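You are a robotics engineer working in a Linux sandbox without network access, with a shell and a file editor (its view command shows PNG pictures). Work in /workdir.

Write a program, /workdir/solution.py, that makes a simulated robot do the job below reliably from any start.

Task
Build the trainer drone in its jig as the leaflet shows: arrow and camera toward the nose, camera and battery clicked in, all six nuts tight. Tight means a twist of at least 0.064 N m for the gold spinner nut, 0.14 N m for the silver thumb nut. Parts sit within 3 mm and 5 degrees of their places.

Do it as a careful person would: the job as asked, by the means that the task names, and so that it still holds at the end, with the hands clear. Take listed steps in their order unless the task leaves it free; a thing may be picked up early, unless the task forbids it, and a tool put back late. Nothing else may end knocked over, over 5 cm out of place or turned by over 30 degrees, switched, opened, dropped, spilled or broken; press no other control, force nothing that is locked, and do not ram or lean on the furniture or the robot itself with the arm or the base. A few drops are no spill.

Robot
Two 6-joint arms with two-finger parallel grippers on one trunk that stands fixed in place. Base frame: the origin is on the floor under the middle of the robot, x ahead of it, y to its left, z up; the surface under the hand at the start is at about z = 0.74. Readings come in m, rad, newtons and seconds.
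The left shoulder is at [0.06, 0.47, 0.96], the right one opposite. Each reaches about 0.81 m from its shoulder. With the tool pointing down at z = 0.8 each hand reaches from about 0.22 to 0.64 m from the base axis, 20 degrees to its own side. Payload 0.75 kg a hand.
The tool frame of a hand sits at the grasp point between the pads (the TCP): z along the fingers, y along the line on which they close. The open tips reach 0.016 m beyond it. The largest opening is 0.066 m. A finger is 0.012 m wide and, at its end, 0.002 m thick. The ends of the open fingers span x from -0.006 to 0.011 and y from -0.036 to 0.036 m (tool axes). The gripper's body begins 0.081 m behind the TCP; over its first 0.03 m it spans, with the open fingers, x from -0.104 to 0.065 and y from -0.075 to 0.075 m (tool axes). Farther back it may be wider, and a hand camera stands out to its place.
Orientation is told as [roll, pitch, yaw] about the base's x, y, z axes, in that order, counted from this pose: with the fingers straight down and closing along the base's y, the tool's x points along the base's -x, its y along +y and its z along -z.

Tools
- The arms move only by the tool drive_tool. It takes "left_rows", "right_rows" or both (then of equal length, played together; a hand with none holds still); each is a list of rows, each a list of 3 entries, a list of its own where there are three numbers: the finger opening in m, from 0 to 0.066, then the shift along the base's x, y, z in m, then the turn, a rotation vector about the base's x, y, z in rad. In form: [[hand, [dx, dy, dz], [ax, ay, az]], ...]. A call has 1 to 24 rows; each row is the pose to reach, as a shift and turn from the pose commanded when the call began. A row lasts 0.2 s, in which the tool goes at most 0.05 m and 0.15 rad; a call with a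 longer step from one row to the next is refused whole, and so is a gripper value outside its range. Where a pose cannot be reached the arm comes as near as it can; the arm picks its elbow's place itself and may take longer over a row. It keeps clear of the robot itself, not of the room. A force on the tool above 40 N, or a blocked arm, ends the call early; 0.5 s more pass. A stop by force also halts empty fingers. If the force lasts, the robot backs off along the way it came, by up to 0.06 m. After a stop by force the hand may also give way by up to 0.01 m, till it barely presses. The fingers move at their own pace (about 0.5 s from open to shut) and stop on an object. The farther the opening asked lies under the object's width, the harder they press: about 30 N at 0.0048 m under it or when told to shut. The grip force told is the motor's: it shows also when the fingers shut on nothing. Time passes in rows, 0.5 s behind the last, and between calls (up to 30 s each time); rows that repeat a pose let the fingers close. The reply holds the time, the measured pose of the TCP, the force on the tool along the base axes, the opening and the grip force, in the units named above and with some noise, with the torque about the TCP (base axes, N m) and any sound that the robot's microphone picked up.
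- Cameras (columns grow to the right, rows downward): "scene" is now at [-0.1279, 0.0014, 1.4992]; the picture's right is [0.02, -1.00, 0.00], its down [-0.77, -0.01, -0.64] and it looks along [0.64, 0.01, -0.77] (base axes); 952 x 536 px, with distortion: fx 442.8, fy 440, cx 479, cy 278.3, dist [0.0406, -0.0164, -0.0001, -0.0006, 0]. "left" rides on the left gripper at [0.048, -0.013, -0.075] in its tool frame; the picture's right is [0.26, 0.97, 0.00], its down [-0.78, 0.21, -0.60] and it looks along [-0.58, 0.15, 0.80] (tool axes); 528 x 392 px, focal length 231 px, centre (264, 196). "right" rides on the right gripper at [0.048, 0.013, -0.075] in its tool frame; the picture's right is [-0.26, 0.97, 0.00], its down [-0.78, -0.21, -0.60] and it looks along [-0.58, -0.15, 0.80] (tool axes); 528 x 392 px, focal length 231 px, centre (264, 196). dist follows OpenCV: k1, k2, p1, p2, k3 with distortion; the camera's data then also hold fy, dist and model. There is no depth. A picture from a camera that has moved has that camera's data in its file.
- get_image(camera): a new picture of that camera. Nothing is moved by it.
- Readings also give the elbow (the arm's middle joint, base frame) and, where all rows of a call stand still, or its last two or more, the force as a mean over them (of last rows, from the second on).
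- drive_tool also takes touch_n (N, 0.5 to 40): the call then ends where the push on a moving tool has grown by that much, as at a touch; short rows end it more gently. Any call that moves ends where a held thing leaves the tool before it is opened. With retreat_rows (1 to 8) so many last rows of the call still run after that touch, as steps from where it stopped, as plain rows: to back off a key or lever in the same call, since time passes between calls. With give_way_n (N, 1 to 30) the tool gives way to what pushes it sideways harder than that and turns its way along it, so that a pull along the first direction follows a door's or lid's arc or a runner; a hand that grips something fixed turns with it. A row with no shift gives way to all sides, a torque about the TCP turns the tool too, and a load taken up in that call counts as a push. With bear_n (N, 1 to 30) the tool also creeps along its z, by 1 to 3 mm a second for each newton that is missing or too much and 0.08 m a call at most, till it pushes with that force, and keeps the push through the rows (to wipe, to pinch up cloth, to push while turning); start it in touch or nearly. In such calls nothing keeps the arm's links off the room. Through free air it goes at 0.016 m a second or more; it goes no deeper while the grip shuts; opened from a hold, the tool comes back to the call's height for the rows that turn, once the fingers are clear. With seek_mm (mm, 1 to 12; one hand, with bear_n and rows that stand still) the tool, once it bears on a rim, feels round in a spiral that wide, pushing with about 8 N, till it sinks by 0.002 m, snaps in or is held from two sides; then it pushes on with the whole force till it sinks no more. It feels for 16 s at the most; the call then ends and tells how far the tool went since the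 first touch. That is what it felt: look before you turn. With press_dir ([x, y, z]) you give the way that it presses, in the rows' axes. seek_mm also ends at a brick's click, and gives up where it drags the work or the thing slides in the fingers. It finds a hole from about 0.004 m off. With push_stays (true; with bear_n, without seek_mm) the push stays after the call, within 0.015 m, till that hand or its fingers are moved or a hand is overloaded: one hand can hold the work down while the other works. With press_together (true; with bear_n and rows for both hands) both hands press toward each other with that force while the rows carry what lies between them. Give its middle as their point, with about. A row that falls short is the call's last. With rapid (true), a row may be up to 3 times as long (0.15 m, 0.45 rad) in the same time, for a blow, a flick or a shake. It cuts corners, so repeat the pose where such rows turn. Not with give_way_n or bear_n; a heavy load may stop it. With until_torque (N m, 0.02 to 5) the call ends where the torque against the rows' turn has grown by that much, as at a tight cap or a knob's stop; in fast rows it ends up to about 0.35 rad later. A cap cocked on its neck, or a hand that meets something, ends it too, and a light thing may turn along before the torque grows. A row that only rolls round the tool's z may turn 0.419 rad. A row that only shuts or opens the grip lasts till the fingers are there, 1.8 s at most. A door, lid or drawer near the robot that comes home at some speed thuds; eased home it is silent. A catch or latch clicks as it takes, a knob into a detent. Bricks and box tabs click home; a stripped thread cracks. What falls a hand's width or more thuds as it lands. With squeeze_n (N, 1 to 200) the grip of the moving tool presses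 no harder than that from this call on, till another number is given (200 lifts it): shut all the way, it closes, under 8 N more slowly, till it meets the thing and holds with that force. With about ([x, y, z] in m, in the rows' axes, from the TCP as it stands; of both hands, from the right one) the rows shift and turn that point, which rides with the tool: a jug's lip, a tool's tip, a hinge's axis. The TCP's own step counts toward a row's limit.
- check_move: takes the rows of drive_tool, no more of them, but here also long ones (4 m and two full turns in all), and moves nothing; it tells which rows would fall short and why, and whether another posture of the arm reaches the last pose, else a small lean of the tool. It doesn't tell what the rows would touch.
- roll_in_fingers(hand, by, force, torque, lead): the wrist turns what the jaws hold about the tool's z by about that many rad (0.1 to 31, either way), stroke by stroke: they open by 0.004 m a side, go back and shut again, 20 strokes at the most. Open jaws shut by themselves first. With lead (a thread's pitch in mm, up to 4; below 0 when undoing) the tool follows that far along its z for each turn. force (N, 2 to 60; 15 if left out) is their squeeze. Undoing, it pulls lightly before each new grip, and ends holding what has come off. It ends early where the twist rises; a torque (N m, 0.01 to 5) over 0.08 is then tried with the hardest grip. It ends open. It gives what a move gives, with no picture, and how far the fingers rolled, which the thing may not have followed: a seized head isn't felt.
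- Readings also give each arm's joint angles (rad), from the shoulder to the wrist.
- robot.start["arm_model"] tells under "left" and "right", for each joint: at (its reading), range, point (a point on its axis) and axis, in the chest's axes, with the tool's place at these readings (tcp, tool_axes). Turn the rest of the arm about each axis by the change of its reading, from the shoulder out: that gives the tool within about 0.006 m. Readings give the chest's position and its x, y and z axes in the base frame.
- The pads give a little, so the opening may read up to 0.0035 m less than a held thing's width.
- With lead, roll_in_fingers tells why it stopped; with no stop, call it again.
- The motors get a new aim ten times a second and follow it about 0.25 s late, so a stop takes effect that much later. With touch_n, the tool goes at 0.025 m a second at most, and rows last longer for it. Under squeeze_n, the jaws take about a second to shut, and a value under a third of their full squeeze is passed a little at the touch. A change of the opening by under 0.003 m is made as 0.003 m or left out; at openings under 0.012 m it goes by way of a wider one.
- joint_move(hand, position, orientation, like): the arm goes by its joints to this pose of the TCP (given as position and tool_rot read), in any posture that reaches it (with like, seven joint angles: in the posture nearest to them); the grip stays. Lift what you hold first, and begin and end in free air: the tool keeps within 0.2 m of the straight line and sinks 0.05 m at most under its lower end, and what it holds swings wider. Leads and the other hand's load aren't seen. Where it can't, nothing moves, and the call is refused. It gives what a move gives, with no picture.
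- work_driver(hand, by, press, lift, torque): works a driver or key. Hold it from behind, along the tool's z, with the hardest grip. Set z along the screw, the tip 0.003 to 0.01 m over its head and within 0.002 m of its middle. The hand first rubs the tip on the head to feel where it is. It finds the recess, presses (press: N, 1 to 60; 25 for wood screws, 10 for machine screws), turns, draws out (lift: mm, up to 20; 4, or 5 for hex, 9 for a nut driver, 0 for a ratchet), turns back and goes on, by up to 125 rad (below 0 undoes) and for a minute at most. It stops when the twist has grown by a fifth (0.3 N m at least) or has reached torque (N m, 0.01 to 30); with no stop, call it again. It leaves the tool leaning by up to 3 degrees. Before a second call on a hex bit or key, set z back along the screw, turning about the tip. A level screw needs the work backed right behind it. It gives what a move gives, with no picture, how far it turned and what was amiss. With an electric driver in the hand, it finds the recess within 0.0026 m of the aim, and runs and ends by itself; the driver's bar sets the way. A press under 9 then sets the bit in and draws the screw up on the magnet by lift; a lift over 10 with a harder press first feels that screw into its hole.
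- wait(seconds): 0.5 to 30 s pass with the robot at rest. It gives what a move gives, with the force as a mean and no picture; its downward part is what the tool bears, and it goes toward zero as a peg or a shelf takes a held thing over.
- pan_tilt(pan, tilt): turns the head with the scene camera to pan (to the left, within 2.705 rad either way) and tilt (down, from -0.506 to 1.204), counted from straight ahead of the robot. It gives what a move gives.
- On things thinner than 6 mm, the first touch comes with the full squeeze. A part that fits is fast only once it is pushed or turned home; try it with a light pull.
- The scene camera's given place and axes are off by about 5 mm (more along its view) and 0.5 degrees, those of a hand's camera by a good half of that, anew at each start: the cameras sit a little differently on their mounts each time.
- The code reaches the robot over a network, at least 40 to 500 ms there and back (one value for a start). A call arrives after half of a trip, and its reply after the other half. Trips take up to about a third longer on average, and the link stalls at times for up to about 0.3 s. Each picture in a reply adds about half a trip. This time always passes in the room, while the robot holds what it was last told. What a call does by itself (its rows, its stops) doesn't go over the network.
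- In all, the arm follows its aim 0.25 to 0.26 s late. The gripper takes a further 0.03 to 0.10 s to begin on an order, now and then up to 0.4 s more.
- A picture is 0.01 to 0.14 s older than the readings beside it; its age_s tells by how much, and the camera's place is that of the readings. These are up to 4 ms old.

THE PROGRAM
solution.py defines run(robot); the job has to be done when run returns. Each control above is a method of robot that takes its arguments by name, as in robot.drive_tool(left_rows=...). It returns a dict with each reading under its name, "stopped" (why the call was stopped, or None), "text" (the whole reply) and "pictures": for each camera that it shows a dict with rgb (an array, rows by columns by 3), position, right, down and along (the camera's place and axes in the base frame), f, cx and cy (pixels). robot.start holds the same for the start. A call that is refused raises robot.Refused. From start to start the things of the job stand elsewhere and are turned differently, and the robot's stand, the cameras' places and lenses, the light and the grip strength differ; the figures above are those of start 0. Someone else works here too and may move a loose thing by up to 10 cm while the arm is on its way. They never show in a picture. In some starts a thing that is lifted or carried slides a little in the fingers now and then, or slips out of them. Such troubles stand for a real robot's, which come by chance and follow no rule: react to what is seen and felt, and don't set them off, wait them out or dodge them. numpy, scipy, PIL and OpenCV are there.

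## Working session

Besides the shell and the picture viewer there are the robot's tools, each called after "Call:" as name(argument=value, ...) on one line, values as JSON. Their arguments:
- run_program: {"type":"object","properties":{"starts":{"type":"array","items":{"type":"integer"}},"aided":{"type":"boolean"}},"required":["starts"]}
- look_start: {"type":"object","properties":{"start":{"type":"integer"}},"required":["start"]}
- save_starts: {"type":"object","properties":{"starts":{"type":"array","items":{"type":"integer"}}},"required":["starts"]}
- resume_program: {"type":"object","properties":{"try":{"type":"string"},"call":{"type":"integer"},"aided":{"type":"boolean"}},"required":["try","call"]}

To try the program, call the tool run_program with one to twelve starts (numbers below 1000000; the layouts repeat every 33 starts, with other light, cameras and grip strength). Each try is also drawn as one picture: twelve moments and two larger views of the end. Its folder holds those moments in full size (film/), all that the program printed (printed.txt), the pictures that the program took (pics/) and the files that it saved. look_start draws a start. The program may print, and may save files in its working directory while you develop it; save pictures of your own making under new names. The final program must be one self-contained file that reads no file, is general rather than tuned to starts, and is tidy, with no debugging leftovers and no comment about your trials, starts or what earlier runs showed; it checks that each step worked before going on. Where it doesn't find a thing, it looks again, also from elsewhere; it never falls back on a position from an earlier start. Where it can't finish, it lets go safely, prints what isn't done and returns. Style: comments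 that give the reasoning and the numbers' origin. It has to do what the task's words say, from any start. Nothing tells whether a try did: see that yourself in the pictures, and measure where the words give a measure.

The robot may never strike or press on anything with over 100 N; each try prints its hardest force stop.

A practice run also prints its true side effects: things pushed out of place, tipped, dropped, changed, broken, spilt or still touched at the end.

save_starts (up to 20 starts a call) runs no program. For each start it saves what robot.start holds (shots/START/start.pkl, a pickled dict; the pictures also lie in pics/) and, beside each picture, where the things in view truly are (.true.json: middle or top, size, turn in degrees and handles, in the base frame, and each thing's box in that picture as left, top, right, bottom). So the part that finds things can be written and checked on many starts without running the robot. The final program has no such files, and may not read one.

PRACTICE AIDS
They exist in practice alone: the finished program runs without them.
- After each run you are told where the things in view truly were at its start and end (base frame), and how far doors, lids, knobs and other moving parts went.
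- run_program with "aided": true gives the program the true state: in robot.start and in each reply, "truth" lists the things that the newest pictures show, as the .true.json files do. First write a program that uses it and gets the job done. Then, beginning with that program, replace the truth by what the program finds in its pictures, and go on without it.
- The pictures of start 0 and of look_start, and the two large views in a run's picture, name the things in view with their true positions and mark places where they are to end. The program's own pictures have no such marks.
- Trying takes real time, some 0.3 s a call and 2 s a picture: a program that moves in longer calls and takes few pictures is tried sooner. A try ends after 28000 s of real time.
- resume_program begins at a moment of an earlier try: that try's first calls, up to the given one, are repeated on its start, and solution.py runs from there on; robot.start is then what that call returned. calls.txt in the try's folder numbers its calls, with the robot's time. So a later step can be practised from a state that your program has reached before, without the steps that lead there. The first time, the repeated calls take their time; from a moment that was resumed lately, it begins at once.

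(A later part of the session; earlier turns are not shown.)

```bash
cd /workdir/dev; cat shape.py paints.py view.py find.py
```

```text
from geo import *
#--
SIDES = 20


def loft(low, high, paint, smooth=False):
    """A convex solid between two anticlockwise rings of corners, given in mm."""
    return np.array(low, float) * MM, np.array(high, float) * MM, paint, smooth


def prism(outline, z0, z1, paint):
    return loft([(x, y, z0) for x, y in outline], [(x, y, z1) for x, y in outline], paint)


def box(x0, x1, y0, y1, z0, z1, paint):
    x0, x1, y0, y1 = min(x0, x1), max(x0, x1), min(y0, y1), max(y0, y1)
    return prism([(x0, y0), (x1, y0), (x1, y1), (x0, y1)], z0, z1, paint)


def rod(x, y, z0, z1, r, paint, top=None, sides=SIDES):
    """A cylinder or, with another radius at the top, a cone. Its flats straddle the true circle."""
    a = np.arange(sides) * 2 * math.pi / sides
    k = 2 / (1 + math.cos(math.pi / sides))
    low, high = ([(x + k * q * math.cos(t), y + k * q * math.sin(t), z) for t in a]
                 for q, z in ((r, z0), (top or r, z1)))
    return loft(low, high, paint, True)


def wall(inner, outer, half, z0, z1, bevel, paint, mid=0.0):
    """A locating wall across +x whose inner top edge is bevelled into a lead-in."""
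    s = math.copysign(1, outer - inner)
    section = [(inner, z0), (outer, z0), (outer, z1), (inner + s * bevel, z1), (inner, z1 - bevel)][::int(s)]
    return loft([(x, mid + half, z) for x, z in section], [(x, mid - half, z) for x, z in section], paint)


def moved(solids, T):
    return [(apply(T, low), apply(T, high), paint, smooth) for low, high, paint, smooth in solids]


def spun(solids, degrees):
    return moved(solids, pose(rot_z(math.radians(degrees))))


class Shape:
    """Convex solids, laid out in flat arrays for ray casting and for listing their edges."""

    def __init__(self, solids):
        self.solids = solids
        self.paint = np.array([s[2] for s in solids])
        self.normals = np.zeros((len(solids), SIDES + 2, 3))
        self.offsets = np.ones((len(solids), SIDES + 2))
        edges, balls = [], []
        for i, (low, high, _, smooth) in enumerate(solids):
            n = len(low)
            low2, high2 = np.roll(low, -1, 0), np.roll(high, -1, 0)
            side = unit(np.cross(high2 - low, high - low2))
            below, above = -unit(np.cross(low, low2).sum(0)), unit(np.cross(high, high2).sum(0))
            self.normals[i, :n + 2] = np.vstack([side, below, above])
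            corners = np.vstack([low, high])
            self.offsets[i, :n + 2] = (corners @ self.normals[i, :n + 2].T).max(0)
            middle = (corners.min(0) + corners.max(0)) / 2
            balls.append([*middle, norm(corners - middle).max()])
            for a, b, other, sharp in ((low, low2, below, 1), (high, high2, above, 1),
                                       (low, high, np.roll(side, 1, 0), not smooth)):
                edges.append(np.hstack([a, b, side, np.broadcast_to(other, (n, 3)), np.tile([sharp, i], (n, 1))]))
        edges, self.balls = np.vstack(edges), np.array(balls)
        self.a, self.b, self.n1, self.n2 = (edges[:, k:k + 3] for k in (0, 3, 6, 9))
        self.sharp, self.owner = edges[:, 12] > 0, edges[:, 13].astype(int)
        self.low, self.high = self.a.min(0), np.maximum(self.a, self.b).max(0)
        self.middle = (self.low + self.high) / 2
        self.radius = norm(self.high - self.middle)
        # Some 60 points spread through the solids, each solid getting a share by its surface.
        share = np.cumsum([np.prod(np.sort(np.ptp(np.vstack(s[:2]), axis=0))[1:]) for s in solids])
        chance = np.random.default_rng(0)
        corners = [np.vstack(solids[i][:2]) for i in np.searchsorted(share, (np.arange(60) + 0.5) / 60 * share[-1])]
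        self.core = np.array([chance.dirichlet(np.full(len(c), 1.5 / len(c))) @ c for c in corners])

    def cast(self, origin, rays):
        """How far each unit ray gets before it meets a solid, and which solid that is (-1: none)."""
        to = self.balls[:, :3] - origin
        ray, solid = np.nonzero((to ** 2).sum(1) - (rays @ to.T) ** 2 < self.balls[:, 3] ** 2)
        slope = np.einsum('pkj,pj->pk', self.normals[solid], rays[ray])
        slope[slope == 0] = 1e-12
        t = (self.offsets - self.normals @ origin)[solid] / slope
        enter, leave = np.where(slope < 0, t, 0).max(1), np.where(slope > 0, t, np.inf).min(1)
        order = np.flatnonzero(enter < leave)
        order = order[np.argsort(-enter[order])]
        far, which = np.full(len(rays), np.inf), np.full(len(rays), -1)
        far[ray[order]], which[ray[order]] = enter[order], solid[order]
        return far, which

    def distance(self, points):
        """The distance of each point from the nearest solid, a little short near corners."""
        return (np.einsum('skj,pj->psk', self.normals, points) - self.offsets).max(2).min(1)
from geo import *
#--
# Each paint: its colour where the bare table is (1, 1, 1), and the range of brightness that shade and gloss give it.
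PAINTS = []


def paint(r, g, b, darkest, brightest):
    PAINTS.append((r, g, b, darkest, brightest))
    return len(PAINTS) - 1


UNKNOWN = paint(1.00, 1.00, 1.00, 0.00, 9.00)
BEIGE = paint(1.12, 1.07, 0.97, 0.45, 1.35)
GREY = paint(1.06, 1.04, 1.02, 0.45, 1.35)
ORANGE = paint(1.25, 0.55, 0.28, 0.35, 0.95)
RED = paint(1.08, 0.26, 0.28, 0.14, 0.80)
CRIMSON = paint(0.75, 0.22, 0.22, 0.05, 0.90)
COPPER = paint(0.30, 0.22, 0.22, 0.03, 0.45)
SLATE = paint(0.40, 0.40, 0.42, 0.20, 0.70)
CARBON = paint(0.42, 0.41, 0.41, 0.15, 0.62)
CLAMP = paint(0.62, 0.61, 0.61, 0.25, 1.00)
STEEL = paint(1.00, 0.98, 0.95, 0.10, 1.70)
BLACK = paint(0.15, 0.15, 0.15, 0.00, 0.35)
YELLOW = paint(1.05, 0.72, 0.16, 0.30, 1.00)
GOLD = paint(0.85, 0.58, 0.15, 0.20, 1.20)
WOOD = paint(0.75, 0.55, 0.26, 0.12, 0.70)
TEAL = paint(0.22, 0.50, 0.52, 0.15, 0.65)
GREEN = paint(0.18, 0.32, 0.24, 0.10, 0.60)
BLUE = paint(0.28, 0.48, 1.10, 0.30, 0.85)
WHITE = paint(1.35, 1.33, 1.26, 0.90, 1.70)
PAPER = paint(1.20, 1.17, 1.13, 0.85, 1.50)
CREAM = paint(1.20, 1.15, 0.98, 0.70, 1.50)
SILVER = paint(0.95, 0.95, 0.98, 0.40, 1.60)
FINGER = paint(0.25, 0.25, 0.25, 0.00, 0.45)
PAINTS = np.array(PAINTS)


def tone(colour):
    """Brightness, and two colour differences that hardly change with it."""
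    r, g, b = colour[..., 0], colour[..., 1], colour[..., 2]
    light = (r + g + b) / 3
    return light, (r - b) / (light + 0.1), (g - (r + b) / 2) / (light + 0.1)


LIGHT, WARM, LEAF = tone(PAINTS[:, :3])
SCATTER = 0.08 + 0.3 * np.hypot(WARM, LEAF)
SCATTER[UNKNOWN] = 99.0
# An edge between two faces of one paint is faint; on the curved parts it is only a seam of the model.
CONTRAST = 1 - 0.7 * np.eye(len(PAINTS))
CONTRAST[(BLUE, WHITE, GOLD, FINGER), (BLUE, WHITE, GOLD, FINGER)] = 0


def likeness(colour, paints):
    """From 1 where a colour could be that paint to 0 where it could not."""
    light, warm, leaf = tone(colour)
    beyond = np.maximum(0, np.maximum(PAINTS[paints, 3] - light, light - PAINTS[paints, 4]))
    return np.exp(-0.5 * (((warm - WARM[paints]) ** 2 + (leaf - LEAF[paints]) ** 2) / SCATTER[paints] ** 2
                          + (beyond / 0.12) ** 2))


def suits(colour, paints):
    return 0.2 + 0.8 * likeness(colour, paints)
from shape import *
from paints import *
#--


class View:
    """A picture as from a pinhole camera at pose T, with colours relative to the bare table's."""

    def __init__(self, picture, white, T=None):
        rgb = picture['rgb']
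        self.f, self.centre = picture['f'], np.array([picture['cx'], picture['cy']]) - 0.5
        if 'dist' in picture:
            K = np.array([[self.f, 0, self.centre[0]], [0, picture['fy'], self.centre[1]], [0, 0, 1]])
            pinhole = K.copy()
            pinhole[1, 1] = self.f
            maps = cv2.initUndistortRectifyMap(K, np.array(picture['dist'], float), None, pinhole,
                                               rgb.shape[1::-1], cv2.CV_32FC1)
            rgb = cv2.remap(rgb, *maps, cv2.INTER_CUBIC, borderMode=cv2.BORDER_REPLICATE)
        self.rgb, self.white = rgb, np.float32(white)
        self.size = np.array(rgb.shape[1::-1])
        self.T = camera_pose(picture) if T is None else T
        self.covered = np.zeros(rgb.shape[:2], np.uint8)

    @property
    def eye(self):
        return self.T[:3, 3]

    @property
    def image(self):
        return self.rgb / self.white

    def cropped(self, centre, radius):
        """The part of the picture that shows a ball, or None if there is none."""
        uv = self.pixels(centre + radius * np.array([(x, y, z) for x in (-1, 1) for y in (-1, 1) for z in (-0.4, 0.6)]))
        (u0, v0), (u1, v1) = np.clip([uv.min(0), uv.max(0)], 0, self.size).astype(int)
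        if min(u1 - u0, v1 - v0) < 12:
            return None
        view = copy.copy(self)
        view.rgb, view.covered = self.rgb[v0:v1, u0:u1], self.covered[v0:v1, u0:u1]
        view.centre, view.size = self.centre - (u0, v0), np.array([u1 - u0, v1 - v0])
        return view

    def mask(self, bodies):
        """Marks the pixels that bodies cover."""
        mask = np.zeros(self.rgb.shape[:2], np.uint8)
        for shape, T in bodies:
            for low, high, _, _ in shape.solids:
                corners = apply(T, np.vstack([low, high]))
                if ((corners - self.eye) @ self.T[:3, 2]).min() > 0:
                    uv = np.clip(self.pixels(corners), -9999, 9999)
                    cv2.fillConvexPoly(mask, cv2.convexHull(np.rint(uv).astype(np.int32)), 1)
        return mask

    def pixels(self, points):
        c = (points - self.eye) @ self.T[:3, :3]
        return c[..., :2] / np.maximum(c[..., 2:], 1e-4) * self.f + self.centre

    def rays(self, uv):
        xy = (np.asarray(uv, float) - self.centre) / self.f
        return unit(np.concatenate([xy, np.ones_like(xy[..., :1])], -1)) @ self.T[:3, :3].T

    def at_height(self, uv, z):
        d = self.rays(uv)
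        return self.eye + d * (z - self.eye[2]) / np.minimum(d[..., 2:], -1e-3)

    def shows(self, uv, margin=2):
        inside = np.all((uv >= margin) & (uv <= self.size - 1 - margin), -1)
        u, v = np.moveaxis(np.clip(np.rint(uv), 0, self.size - 1).astype(int), -1, 0)
        return inside & (self.covered[v, u] == 0)

    def colours(self, uv):
        """The colours at a table of image points (rows, columns, 2)."""
        return cv2.remap(self.rgb, uv.astype(np.float32), None, cv2.INTER_LINEAR, borderMode=cv2.BORDER_REPLICATE) / self.white

    def cast(self, bodies, uv):
        """For each pixel: the distance, the body and its solid (-1: none), and the paint seen there."""
        rays = self.rays(uv)
        far = np.full(len(rays), np.inf)
        body, solid, paint = (np.full(len(rays), v) for v in (-1, -1, UNKNOWN))
        for i, (shape, T) in enumerate(bodies):
            to = apply(T, shape.middle) - self.eye
            near = np.flatnonzero(to @ to - (rays @ to) ** 2 < shape.radius ** 2)
            if len(near):
                t, which = shape.cast(apply(inv(T), self.eye), rays[near] @ T[:3, :3])
                hit = t < far[near]
                near, which = near[hit], which[hit]
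                far[near], body[near], solid[near], paint[near] = t[hit], i, which, shape.paint[which]
        return far, body, solid, paint


def camera_pose(picture):
    axes = np.array([picture[k] for k in ('right', 'down', 'along')], float).T
    u, _, vt = np.linalg.svd(axes)
    return pose(u @ vt, picture['position'])


class Outline:
    """Points along the edges of a shape that a view should show, and the image edges found across them."""

    def __init__(self, view, shape, T, others, most):
        eye = apply(inv(T), view.eye)
        front1, front2 = (((eye - shape.a) * n).sum(1) > 0 for n in (shape.n1, shape.n2))
        edge = np.flatnonzero((front1 != front2) | (front1 & shape.sharp))
        a, b = (view.pixels(apply(T, p[edge])) for p in (shape.a, shape.b))
        length = np.minimum(norm(b - a), 600.0) * np.all((np.maximum(a, b) > 0) & (np.minimum(a, b) < view.size), 1)
        ends = np.cumsum(length)
        step = max(1.5, ends[-1] / (3 * most))
        at = np.arange(step / 2, ends[-1], step)
        k = np.searchsorted(ends, at)
        edge, share = edge[k], 1 - (ends[k] - at) / length[k]
        points = shape.a[edge] + (shape.b - shape.a)[edge] * share[:, None]
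        across = unit((b - a)[k] @ [[0, -1], [1, 0]])
        uv = view.pixels(apply(T, points))
        keep = np.flatnonzero(view.shows(uv))
        sides = np.vstack([uv[keep] + s * across[keep] for s in (-0.3, 0.3)])
        _, body, solid, paint = (x.reshape(2, -1) for x in view.cast([(shape, T)] + others, sides))
        own = (body == 0) & (solid == shape.owner[edge[keep]])
        keep, paint = keep[own.any(0)], paint[:, own.any(0)]
        self.view, self.paints, self.step = view, paint, step
        self.edge, self.share = edge[keep], share[keep]
        self.points, self.uv, self.across = points[keep], uv[keep], across[keep]
        # A stripe of paint under 1.5 px wide blurs into its neighbours, and its edges count for little.
        wider = view.cast([(shape, T)] + others, np.vstack([self.uv + s * self.across for s in (-1.5, 1.5)]))[3]
        self.weight = CONTRAST[paint[0], paint[1]] * np.where((wider.reshape(2, -1) == paint).all(0), 1, 0.3)

    def search(self, reach):
        """Keeps, for each point, the few image edges within reach whose two sides suit its paints best."""
        offsets = np.arange(-2 * reach - 4, 2 * reach + 5) / 2
        line = self.uv[:, None] + offsets[:, None] * self.across[:, None]
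        along = (self.across @ [[0, -1], [1, 0]])[:, None]
        profile = sum(self.view.colours(line + s * along) for s in (-1, 0, 1)) / 3
        slope = norm(profile[:, 5:-1] + profile[:, 4:-2] - profile[:, 2:-4] - profile[:, 1:-5]) / 2
        before, here, after = slope[:, :-2], slope[:, 1:-1], slope[:, 2:]
        peak = (here > before) & (here >= after) & self.view.shows(line[:, 4:-4], 1)
        where = offsets[4:-4] + 0.25 * (after - before) / np.maximum(2 * here - before - after, 1e-6)
        behind, ahead = profile[:, 1:-7], profile[:, 7:-1]
        strength = (here / (0.15 + (behind + ahead).mean(2) / 2)) ** 2
        worth = peak * strength / (strength + 0.15 ** 2)
        worth *= suits(behind, self.paints[0][:, None]) * suits(ahead, self.paints[1][:, None])
        best = np.argsort(-worth, 1)[:, :4]
        self.worth, self.found = np.take_along_axis(worth, best, 1), np.take_along_axis(where, best, 1)
        self.found[self.worth == 0] = 0

    def pull(self, points, spread):
        """The mean gap from each projected point to the image edges near it, and the trust in it (0 to 1)."""
        gaps = self.found - ((self.view.pixels(points) - self.uv) * self.across).sum(1)[:, None]
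        w = self.worth * np.exp(-0.5 * (gaps / spread) ** 2)
        total = w.sum(1)
        return (w * gaps).sum(1) / (total + 1e-9), total / (total + 0.15)

    def jacobian(self, points, centre):
        """How far the points move across their edges (px) for a shift and a turn about a centre."""
        c = (points - self.view.eye) @ self.view.T[:3, :3]
        g = np.column_stack([self.across, -(self.across * c[:, :2]).sum(1) / c[:, 2]]) * self.view.f / c[:, 2:]
        g = g @ self.view.T[:3, :3].T
        return np.hstack([g, np.cross(points - centre, g)])


def fit(views, shape, T, others, sd, reaches=(6, 3, 2), most=300, prior=None, pivot=None):
    """Moves a shape from pose T onto the image edges.

    sd (shifts, then turns about the pivot, in the world's axes) is how far it may lie from the prior pose.
    Returns the pose, the share of its outline that was found, and that outline's length in px.
    """
    prior, pivot = T if prior is None else prior, shape.middle if pivot is None else pivot
    stiffness = np.diag(1 / np.square(sd))
    match = length = 0.0
    for reach in reaches:
        outlines = [o for o in (Outline(v, shape, T, others, most) for v in views) if len(o.uv) > 5]
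        if not outlines:
            return T, 0.0, 0.0
        for o in outlines:
            o.search(reach)
        for spread in np.geomspace(0.6 * reach, max(0.6, 0.2 * reach), 5):
            centre = apply(T, pivot)
            away = np.r_[centre - apply(prior, pivot), turn_of(T[:3, :3] @ prior[:3, :3].T)]
            H, g, match, length = stiffness.copy(), -stiffness @ away, 0.0, 0.0
            for o in outlines:
                points = apply(T, o.points)
                gap, trust = o.pull(points, spread)
                J = o.jacobian(points, centre)
                # Neighbouring points share their errors: some 6 px of edge count as one measurement.
                w = trust * o.weight * min(1.0, o.step / 6) / (0.7 * spread) ** 2
                H += J.T @ (J * w[:, None])
                g += J.T @ (gap * w)
                match += trust @ o.weight * o.step
                length += o.weight.sum() * o.step
            d = np.linalg.solve(H, g)
            T = shifted(turned(T, rot(d[3:]), centre), d[:3])
    return T, match / max(length, 1e-6), length
from arm import *
#--
BINS = 8


class Pattern:
    """The edges of a resting part as seen from above, round the spot that its key paint marks."""

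    def __init__(self, kind, R):
        T = kind.resting(R)
        above = View({'rgb': np.zeros((800, 800, 3), np.uint8), 'f': 3000.0, 'cx': 400.5, 'cy': 400.5}, 1, pose(DOWN, (0, 0, 2.5)))
        o = Outline(above, kind.shape, T, [], 400)
        vivid = np.where(o.paints == UNKNOWN, -1, SCATTER[o.paints] + 0.2 * abs(LIGHT[o.paints] - 1))
        paints = np.where(vivid[0] > vivid[1], *o.paints)
        # Edges are drawn by their weight, and every paint gets a share however little of it there is.
        share = np.cumsum(o.weight * (o.weight > 0.5) * (paints != UNKNOWN) / np.sqrt(np.bincount(paints)[paints]))
        k = np.searchsorted(share, (np.arange(64) + 0.5) / 64 * share[-1])
        points, keyed = apply(T, o.points[k]), paints[k] == kind.key
        # Of several patches of the key paint, the one nearest its first edge is taken.
        first = points[np.argmax(keyed)]
        self.anchor = points[keyed & (norm(points - first) < 0.045)].mean(0)
        self.spot = points[keyed & (norm(points - first) < 0.045)] - self.anchor
        self.points, self.paints = points - self.anchor, paints[k]
        self.along = unit((kind.shape.b - kind.shape.a)[o.edge[k]]) @ R.T
        self.T, self.radius = shifted(T, -self.anchor), norm(self.points[:, :2]).max()
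        upright = R[2, 2] > 0.9
        self.period = 2 * math.pi / (kind.fold or 1e6) if upright else 2 * math.pi


PATTERNS = {}


class Finder:
    """Tries a part at all places and turns in one view, with edges and paints smeared so that a near miss scores."""

    def __init__(self, view):
        self.view, self.cache, self.explained = view, {}, np.zeros_like(view.covered)
        image = cv2.GaussianBlur(view.image, (0, 0), 0.7)
        gx, gy = (cv2.Sobel(image, -1, *d, scale=0.125) for d in ((1, 0), (0, 1)))
        xx, xy, yy = (gx * gx).sum(2), (gx * gy).sum(2), (gy * gy).sum(2)
        strength = (xx + yy) / (0.15 + image.mean(2)) ** 2
        strength = strength / (strength + 0.05 ** 2) * (view.covered == 0)
        angle = np.arctan2(2 * xy, xx - yy)
        self.edges = np.stack([strength * np.maximum(0, np.cos(angle - 2 * math.pi * k / BINS)) ** 2
                               for k in range(BINS)]).astype(np.float32)

    def smeared(self, paint, reach):
        if (paint, reach) not in self.cache:
            disc = cv2.getStructuringElement(cv2.MORPH_ELLIPSE, (2 * reach + 1,) * 2)
            if paint is None:
                layers = np.stack([cv2.blur(cv2.dilate(e, disc), (3, 3)) for e in self.edges])
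            else:
                layers = cv2.dilate(likeness(self.view.image, paint).astype(np.float32) * (self.view.covered == 0), disc)
            self.cache[paint, reach] = layers.astype(np.float16)
        return self.cache[paint, reach]

    def lookup(self, points):
        uv = self.view.pixels(points)
        u, v = np.moveaxis(np.clip(np.rint(uv), 0, self.view.size - 1).astype(int), -1, 0)
        return u, v, self.view.shows(uv, 0)

    def score(self, pattern, places, turns, reach):
        """The score of each place (rows) at each turn (columns); edges out of sight count for a little."""
        points = np.einsum('tij,pj->tpi', turns, pattern.points)
        u, v, shown = self.lookup(places[:, None, None] + points)
        middle = places.mean(0) + points
        d = self.view.pixels(middle + MM * np.einsum('tij,pj->tpi', turns, pattern.along)) - self.view.pixels(middle)
        bins = np.rint(np.arctan2(d[..., 0], -d[..., 1]) * BINS / math.pi).astype(int) % BINS
        value = self.smeared(None, reach)[bins, v, u].astype(np.float32)
        for paint in np.unique(pattern.paints):
            k = pattern.paints == paint
            value[..., k] *= 0.15 + 0.85 * self.smeared(paint, reach)[v[..., k], u[..., k]].astype(np.float32)
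        return np.where(shown, value, 0.25).mean(2)

    def guesses(self, kind, R, centre, span, count, lift=0.0, apart=0.5):
        """The likeliest distinct poses of a kind that rests as R, with its key paint within span of a centre.

        Poses in one place count as distinct when they are turned apart by so many rad.
        """
        name = kind, R.round(3).tobytes()
        if name not in PATTERNS:
            PATTERNS[name] = Pattern(kind, R)
        pattern = PATTERNS[name]
        pixel = norm(self.view.eye - (*centre, TABLE)) / self.view.f
        step = max(1.5 * pixel, 0.035 * pattern.radius, 1.5 * MM)
        reach = int(np.clip(round(step / pixel), 1, 5))
        x, y = (np.arange(c - s, c + s, step) for c, s in zip(centre, np.broadcast_to(span, 2)))
        places = np.stack([*np.meshgrid(x, y), np.full((len(y), len(x)), pattern.anchor[2] + lift)], -1).reshape(-1, 3)
        u, v, shown = self.lookup(places)
        places = places[shown & (self.explained[v, u] == 0)]
        # Only the places that have edges of the key paint round them are worth turning the part on.
        a, r = np.arange(12) * math.pi / 6, np.resize(np.quantile(norm(pattern.spot[:, :2]), (0.3, 0.7)), 12)
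        u, v, _ = self.lookup(places[:, None] + np.column_stack([r * np.cos(a), r * np.sin(a), 0 * a]))
        edge = self.smeared(None, reach).max(0)
        promise = (self.smeared(kind.key, reach + 1)[v, u].astype(np.float32) * edge[v, u]).mean(1)
        yaws = np.arange(0, pattern.period, 1.6 * step / pattern.radius)
        turns = np.array([rot_z(yaw) for yaw in yaws])
        order = np.argsort(-promise)[:30000 // len(yaws)]
        places = places[order[promise[order] > 0.12]]
        if not len(places):
            return []
        # Edge directions are worked out once for each patch of the table.
        patch = np.unique(np.rint(places[:, :2] / 0.06), axis=0, return_inverse=True)[1].ravel()
        scores = np.zeros((len(places), len(yaws)))
        for k in range(patch.max() + 1):
            scores[patch == k] = self.score(pattern, places[patch == k], turns, reach)
        found = []
        while len(found) < count and scores.max() > 0.3:
            i, j = np.unravel_index(scores.argmax(), scores.shape)
            found.append((scores[i, j], pose(turns[j], places[i]) @ pattern.T))
            scores[np.ix_(norm(places - places[i]) < max(0.012, 0.3 * pattern.radius),
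                          abs(wrap(yaws - yaws[j], pattern.period)) < apart)] = 0
        return found
```

```bash
cd /workdir/dev; cat calib.py bench.py
```

```text
from hand import *
from scipy.optimize import least_squares
#--
FLAT = np.array([0.01, 0.01, 0.002, 0.015, 0.015, 0.2])


def fit_mount(hand, shots):
    """Finds where the camera truly sits from the outlines of the fingertips, which move by a known amount."""
    views, outlines = [shot.bare(hand.told_mount) for shot in shots], []
    for view in views:
        o = Outline(view, view.fingers, np.eye(4), [], 100)
        # Only the straight last 34 mm of a finger are modelled well.
        o.weight = o.weight * (o.points[:, 2] > -18 * MM)
        o.search(24)
        outlines.append(o)
    steps = np.arange(-8, 8.1) * MM
    shifts = np.stack(np.meshgrid(steps, steps, steps), -1).reshape(-1, 3)
    score = -0.5 * (norm(shifts) / 0.003) ** 2
    for o in outlines:
        k = o.weight > 0
        moves = shifts @ o.jacobian(o.points, 0)[k, :3].T
        score += (o.worth[k] * np.exp(-0.5 * ((o.found[k] - moves[..., None]) / 2) ** 2)).max(2).sum(1)
    T, stiffness = pose(None, shifts[score.argmax()]), np.diag(1 / np.array([0.003] * 3 + [0.006] * 3) ** 2)
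    for reach in (5, 4, 3, 2, 2):
        H, g = stiffness.copy(), -stiffness @ np.r_[T[:3, 3], turn_of(T)]
        for view in views:
            o = Outline(view, view.fingers, T, [], 300)
            o.search(reach)
            points, spread = apply(T, o.points), 0.4 * reach
            miss, trust = o.pull(points, spread)
            J = o.jacobian(points, T[:3, 3])
            w = trust * o.weight * (o.points[:, 2] > -18 * MM) * min(1.0, o.step / 6) / spread ** 2
            H += J.T @ (J * w[:, None])
            g += J.T @ (miss * w)
        d = np.linalg.solve(H, g)
        T = shifted(turned(T, rot(d[3:]), T[:3, 3]), d[:3])
    return inv(T) @ hand.told_mount


# How large the errors of an arm may be: the large joints are off by a degree, the wrist's by three.
ARM_ERRORS = np.array([0.025, 0.012, 0.015, 0.06, 0.06, 0.06] + [0.003] * 3 + [0.0015] * 3 + [0.005] * 3)


def fit_arms(hands, sightings, guess):
    """Calibrates the arms so that all sightings of the jig agree, and returns the jig's pose.

    A sighting is a hand, its joints' readings and the jig's pose in the frame of its camera.
    guess is where the scene camera saw the jig.
    """
    def misses(x):
        for hand, errors in zip(hands, x[3:].reshape(-1, 15)):
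            hand.calibrate(errors.copy())
        back = inv(pose(rot_z(x[2]), (x[0], x[1], TABLE)))
        E = np.array([back @ hand.tool_at(q + hand.offsets) @ hand.mount @ seen for hand, q, seen in sightings])
        # A sighting is good to some 0.5 mm and 3 mrad, the scene camera to 8 mm and 6 mrad.
        return np.r_[E[:, :3, 3].ravel() / 0.0005, Rotation.from_matrix(E[:, :3, :3]).as_rotvec().ravel() / 0.003,
                     x[3:] / np.tile(ARM_ERRORS, len(hands)), (x[:3] - first[:3]) / (0.008, 0.008, 0.006)]

    first = np.r_[guess[:2, 3], yaw_of(guess), np.concatenate([hand.errors for hand in hands])]
    x = least_squares(misses, first, x_scale=0.01, max_nfev=8).x
    x = least_squares(misses, x, x_scale=0.01, max_nfev=8, loss='soft_l1', f_scale=2.0).x
    return pose(rot_z(x[2]), (x[0], x[1], TABLE))


def park(hand):
    """The joints with the hand drawn in beside the bench, out of the scene camera's and the other hand's way."""
    return hand.joints_for(pose(tool_turn(0.3 * MIRROR[hand.side], 0), SHOULDER[hand.side] + (0.22, 0, 0.03)))


def bearing(hand, point):
    return math.atan2(*(point[:2] - SHOULDER[hand.side][:2])[::-1])


def outlook(hand, target, distance, R, uv, lowest):
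    """The joints for a look at a point: the tool turned by R, and leaning out as far as the reach demands."""
    out = bearing(hand, target)
    for lean in np.arange(0, 1.2, 0.05):
        T = hand.viewpoint(target, distance, rot(lean * np.array([math.sin(out), -math.cos(out), 0])) @ R, uv)
        q = hand.joints_for(T)
        if reachable(q) and q[2] > 0.8 and T[2, 3] > lowest:
            return q
    return None


# Looks at the jig that turn every joint: heading, lean and roll (rad), distance (m), and the fingers' opening.
JIG_LOOKS = [(0, 0.45, 0, 0.30, WIDEST), (-0.7, 0.45, 0.2, 0.26, WIDEST), (-1.4, 0.2, -0.3, 0.26, 0.03),
             (0, 0.75, 0, 0.24, WIDEST), (0, 0.3, 0, 0.20, 0.045), (0.7, 0.45, -0.2, 0.26, WIDEST),
             (1.4, 0.2, 0.3, 0.26, 0.03), (0.3, 0.9, 0, 0.32, WIDEST)]


def calibrate(hands, guess):
    """Has each hand look at the jig from all round. Returns the jig's pose and the pictures."""
    jig, seen, taken = guess, [], []
    for hand in hands:
        s, middle, shots = MIRROR[hand.side], jig[:3, 3] + 0.02 * UP, []
        for heading, lean, roll, distance, opening in JIG_LOOKS:
            R = rot_z(bearing(hand, middle) + s * heading) @ rot_y(-lean) @ rot_x(s * roll) @ DOWN
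            q = outlook(hand, middle, distance, R, (264, 90), TABLE + 0.12)
            if q is None:
                continue
            hand.opening = opening
            hand.follow(hand.swing(q))
            shot = hand.look()
            shots.append(shot)
            hand.white = np.median([x.table for x in shots if x.table is not None], 0).astype(np.float32)
            for x in shots:
                x.white = hand.white
            guesses = [jig] + [T for _, T in Finder(shot).guesses(JIG, np.eye(3), jig[:2, 3], 0.16, 2)]
            T, match, _ = max((fit([shot], JIG.shape, T, [], [0.02] * 3 + [0.08] * 3, (10, 6, 3, 2)) for T in guesses),
                              key=lambda found: found[1])
            if match > 0.5:
                seen.append((hand, shot.joints, inv(shot.T) @ T))
                jig = fit_arms(hands, seen, guess)
        if sum(h is hand for h, _, _ in seen) < 3:
            raise Trouble(f'the {hand.side} hand does not see the jig')
        hand.mount, hand.opening = fit_mount(hand, shots), WIDEST
        jig = fit_arms(hands, seen, guess)
        taken += shots
        hand.follow(hand.swing(park(hand)))
    for shot in taken:
        shot.place()
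    return jig, taken
from calib import *
#--


class Part:
    inspected = False

    def __init__(self, kind, T, match=1.0):
        self.kind, self.T, self.match = kind, T, match

    @property
    def body(self):
        return self.kind.shape, self.T

    @property
    def middle(self):
        return apply(self.T, self.kind.shape.middle)

    @property
    def foot(self):
        """How high its lowest corner is above the table."""
        return apply(self.T, np.vstack([self.kind.shape.a, self.kind.shape.b]))[:, 2].min() - TABLE

    def painted(self, views):
        """How well the colours seen all over it suit its paints, each paint counting alike."""
        scores = []
        for view in views:
            uv = view.pixels(apply(self.T, self.kind.shape.core))
            grid = np.stack(np.meshgrid(*(np.linspace(a, b, 50) for a, b in zip(uv.min(0), uv.max(0)))), -1)
            paints = view.cast([self.body], grid.reshape(-1, 2))[3]
            suit, shown = likeness(view.colours(grid).reshape(-1, 3), paints), view.shows(grid).ravel()
            scores += [suit[shown & (paints == paint)].mean() for paint in set(paints[shown]) - {UNKNOWN}]
        return np.mean(scores or [0])

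    def sunk_in(self, other, depth):
        """The share of this part that lies deeper than depth in another."""
        if norm(self.middle - other.middle) > self.kind.shape.radius + other.kind.shape.radius:
            return 0.0
        return (other.kind.shape.distance(apply(inv(other.T) @ self.T, self.kind.shape.core)) < -depth).mean()

    def clashes(self, other):
        """Whether two sightings take up the same room, so that one of them is false."""
        if other.kind not in KIT or self.kind not in KIT:
            return self.sunk_in(other, 1.5 * MM) > 0.4
        twins = self.kind is other.kind and norm(self.middle - other.middle) < 0.3 * self.kind.shape.radius
        return twins or max(self.sunk_in(other, -1.5 * MM), other.sunk_in(self, -1.5 * MM)) > 0.3


def nearby(parts, point, radius):
    return [part.body for part in parts if norm(part.middle - point) < radius + part.kind.shape.radius]


def best_views(views, kind, T, count):
    """The views that show most of a part, and largest."""
    points, middle = apply(T, kind.shape.core), apply(T, kind.shape.middle)
    worth = np.array([v.shows(v.pixels(points)).mean() ** 2 * v.f / norm(v.eye - middle) for v in views])
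    return [views[i] for i in np.argsort(-worth)[:count] if worth[i] > 0.35 * worth.max()]


def slid(T, kind, view, lift):
    """A pose moved along a view's line of sight, so that it lies higher by lift and looks much the same."""
    ray = view.eye - apply(T, kind.shape.middle)
    return shifted(T, ray * lift / ray[2])


def leeway(kind, raised=False):
    """How far a lying part may be from a guess: flat on the table, unless it may lie on other things."""
    return np.array([0.01, 0.01, 0.008, 0.12, 0.12, 0.2]) if kind.slants or raised else FLAT


def agreement(views, kind, T, others):
    """How well a pose matches in each view, allowing for the millimetre or two by which the views disagree."""
    fits = [fit([view], kind.shape, T, others, [0.0015] * 3 + [0.02] * 3, (3, 2), 150) for view in views]
    return sum(match * length for _, match, length in fits) / max(1e-6, sum(length for _, _, length in fits))


def look_for(kind, views, turns, near, span, others, lifts=(0,)):
    """The best fit of a kind that lies within span of a sighting, and higher than that by one of the lifts."""
    views = best_views(views, kind, near, 3)
    middle = apply(near, kind.shape.middle)
    patch = views[0].cropped(middle, span + 1.2 * kind.shape.radius) if views else None
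    if patch is None:
        return Part(kind, near, 0.0)
    finder, sd = Finder(patch), leeway(kind, len(lifts) > 1)
    lift = middle[2] - apply(kind.resting(near[:3, :3]), kind.shape.middle)[2]
    guesses = [guess for R in turns for guess in finder.guesses(kind, R, middle[:2], span + 0.8 * kind.shape.radius, 4, lift)]
    guesses = [near] + [T for _, T in sorted(guesses, key=lambda guess: -guess[0])
                        if norm(apply(T, kind.shape.middle) - middle) < 1.5 * span + 0.3 * kind.shape.radius][:4]
    fits = sorted((fit(views[:1], kind.shape, T, others, sd, (5, 2), 150) for T in guesses), key=lambda x: -x[1])
    found = []
    for T, match, _ in fits[:3]:
        if match > 0.85 * fits[0][1] and all(gap(T, part.T)[1] > 0.3 for part in found):
            T = max((fit(views, kind.shape, slid(T, kind, views[0], dz), others, sd, (6, 3), 100) for dz in lifts),
                    key=lambda x: x[1])[0]
            found.append(Part(kind, T, agreement(views, kind, T, others)))
    return max(found, key=lambda part: part.match, default=Part(kind, near, 0.0))


def recognise(kind, wanted, finder, views, turns, centre, span, known, aloft):
    """Spots parts of a kind in one picture, checks them in the others, and returns the best that are new.

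    aloft: they may have fallen onto the drone.
    """
    parts = [part for part in known if part.kind in KIT]
    fixtures = [part for part in known if part.kind not in KIT]
    apart = 0.5 if kind.shape.radius > 0.05 else 9
    guesses = sorted((guess for R in turns for guess in finder.guesses(kind, R, centre, span, 4 * wanted + 2, apart=apart)),
                     key=lambda guess: -guess[0])
    sightings = []
    for _, T in guesses[:4 * wanted + 4]:
        T, match, _ = fit([finder.view], kind.shape, T, nearby(parts, T[:3, 3], 0.1), leeway(kind), (4, 2), 150)
        if match > 0.3 and not any(Part(kind, T).clashes(other) for other in parts):
            sightings.append(Part(kind, T, match))
    tried, checked, found = [], [], []
    for seen in sorted(sightings, key=lambda part: -part.match):
        sure = sum(part.match > kind.sure + 0.05 for part in checked) >= wanted
        if sure or len(tried) > 2 * wanted or any(seen.clashes(other) for other in tried + checked):
            continue
        beside = any(seen.sunk_in(other, -0.01) > 0 for other in fixtures)
        lifts = np.arange(0, 0.07 if aloft else 0.025 if kind.slants else 0.01 if beside else MM, 0.0075)
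        part = look_for(kind, views, turns, seen.T, 0.015, nearby(parts, seen.middle, 0.1), lifts)
        tried.append(seen)
        rivals = [other for other in checked if part.clashes(other)]
        if (part.foot > -(8 if kind.slants else 4) * MM and all(part.match > other.match for other in rivals)
                and not any(part.clashes(other) for other in known)):
            checked = [other for other in checked if other not in rivals] + [part]
    return sorted((part for part in checked if part.match > kind.sure), key=lambda part: -part.match)[:wanted]


def scene_view(robot):
    picture = robot.get_image(camera='scene')['pictures']['scene']
    return View(picture, table_colour(View(picture, 1.0)))


def spot(kind, view, centre, span, sd):
    """The best fit of a large thing in one picture."""
    fits = [fit([view], kind.shape, T, [], sd, (12, 6, 3, 2)) for _, T in Finder(view).guesses(kind, UPRIGHT[0], centre, span, 5)]
    T, match, _ = max(fits, key=lambda x: x[1], default=(None, 0, 0))
    return Part(kind, T, match) if match > kind.sure else None


class Bench:
    """What is known of the things on the bench."""

    def __init__(self, robot):
        self.robot, self.hands = robot, [Hand(robot, side) for side in SHOULDER]
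        self.fixtures, self.loose, self.built, self.last_seen, self.penalty = [], [], [], {}, {}

    @property
    def things(self):
        return self.fixtures + self.built + self.loose

    def missing(self, kind):
        return KIT.get(kind, 1) - sum(part.kind is kind for part in self.things)

    def set_up(self):
        """Finds the jig and the leaflet, and calibrates both arms and the scene camera on the jig."""
        for hand in self.hands:
            hand.jump(park(hand))
        for pan, tilt in ((0, 0.9), (0.15, 1.0), (-0.15, 0.8)):
            self.robot.pan_tilt(pan=pan, tilt=tilt)
            scene = scene_view(self.robot)
            seen = spot(JIG, scene, (0.45, 0), (0.3, 0.45), FLAT)
            if seen:
                break
        else:
            raise Trouble('the jig is not to be seen')
        self.jig, _ = calibrate(self.hands, seen.T)
        self.scene_error = self.jig @ inv(seen.T)
        scene.T = self.scene_error @ scene.T
        leaflet = spot(LEAFLET, scene, (0.8, 0), (0.25, 0.6), [0.03, 0.03, 0.003, 0.01, 0.03, 0.1])
        self.fixtures = [Part(JIG, self.jig)] + [leaflet] * bool(leaflet)

    def sweep(self, hand, stagger=0.0):
        """Pictures from 0.27 m of all of the bench that a hand reaches."""
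        s, shots = MIRROR[hand.side], []
        hand.opening = WIDEST
        for x, y in [(x, 0.36) for x in np.arange(0.27, 0.73, 0.09)] + [(0.66, 0.05), (0.38, 0.05), (0.28, 0.05)]:
            q = outlook(hand, np.array([x + stagger, -s * (y + stagger), TABLE]), 0.27, tool_turn(0.2 * s, 0), (264, 70), TABLE + 0.14)
            if q is not None:
                hand.follow(hand.swing(q))
                shots.append(hand.look())
        hand.follow(hand.swing(park(hand)))
        return shots

    def take_stock(self, kinds, pictures, shots, centre, span, aloft=False):
        """Looks through pictures for the missing parts of some kinds, as they usually lie and then as if fallen."""
        for fallen in (False, True):
            for picture in pictures:
                finder = None
                for kind in kinds:
                    turns = kind.falls if fallen else kind.rests
                    if self.missing(kind) > 0 and turns:
                        finder = finder or Finder(picture)
                        finder.explained = picture.mask([p.body for p in self.things if p.kind in KIT or p.kind is LEAFLET])
                        found = recognise(kind, self.missing(kind), finder, shots, turns, centre, span, self.things, aloft)
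                        (self.loose if kind in KIT else self.fixtures).extend(found)

    def survey(self, stagger=0.0):
        shots = [shot for hand in self.hands for shot in self.sweep(hand, stagger)]
        scene = scene_view(self.robot)
        scene.T = self.scene_error @ scene.T
        self.take_stock(list(KIT) + [RACK, PEG_BOARD], [scene] + shots, shots, (0.52, 0), (0.32, 0.72))
```

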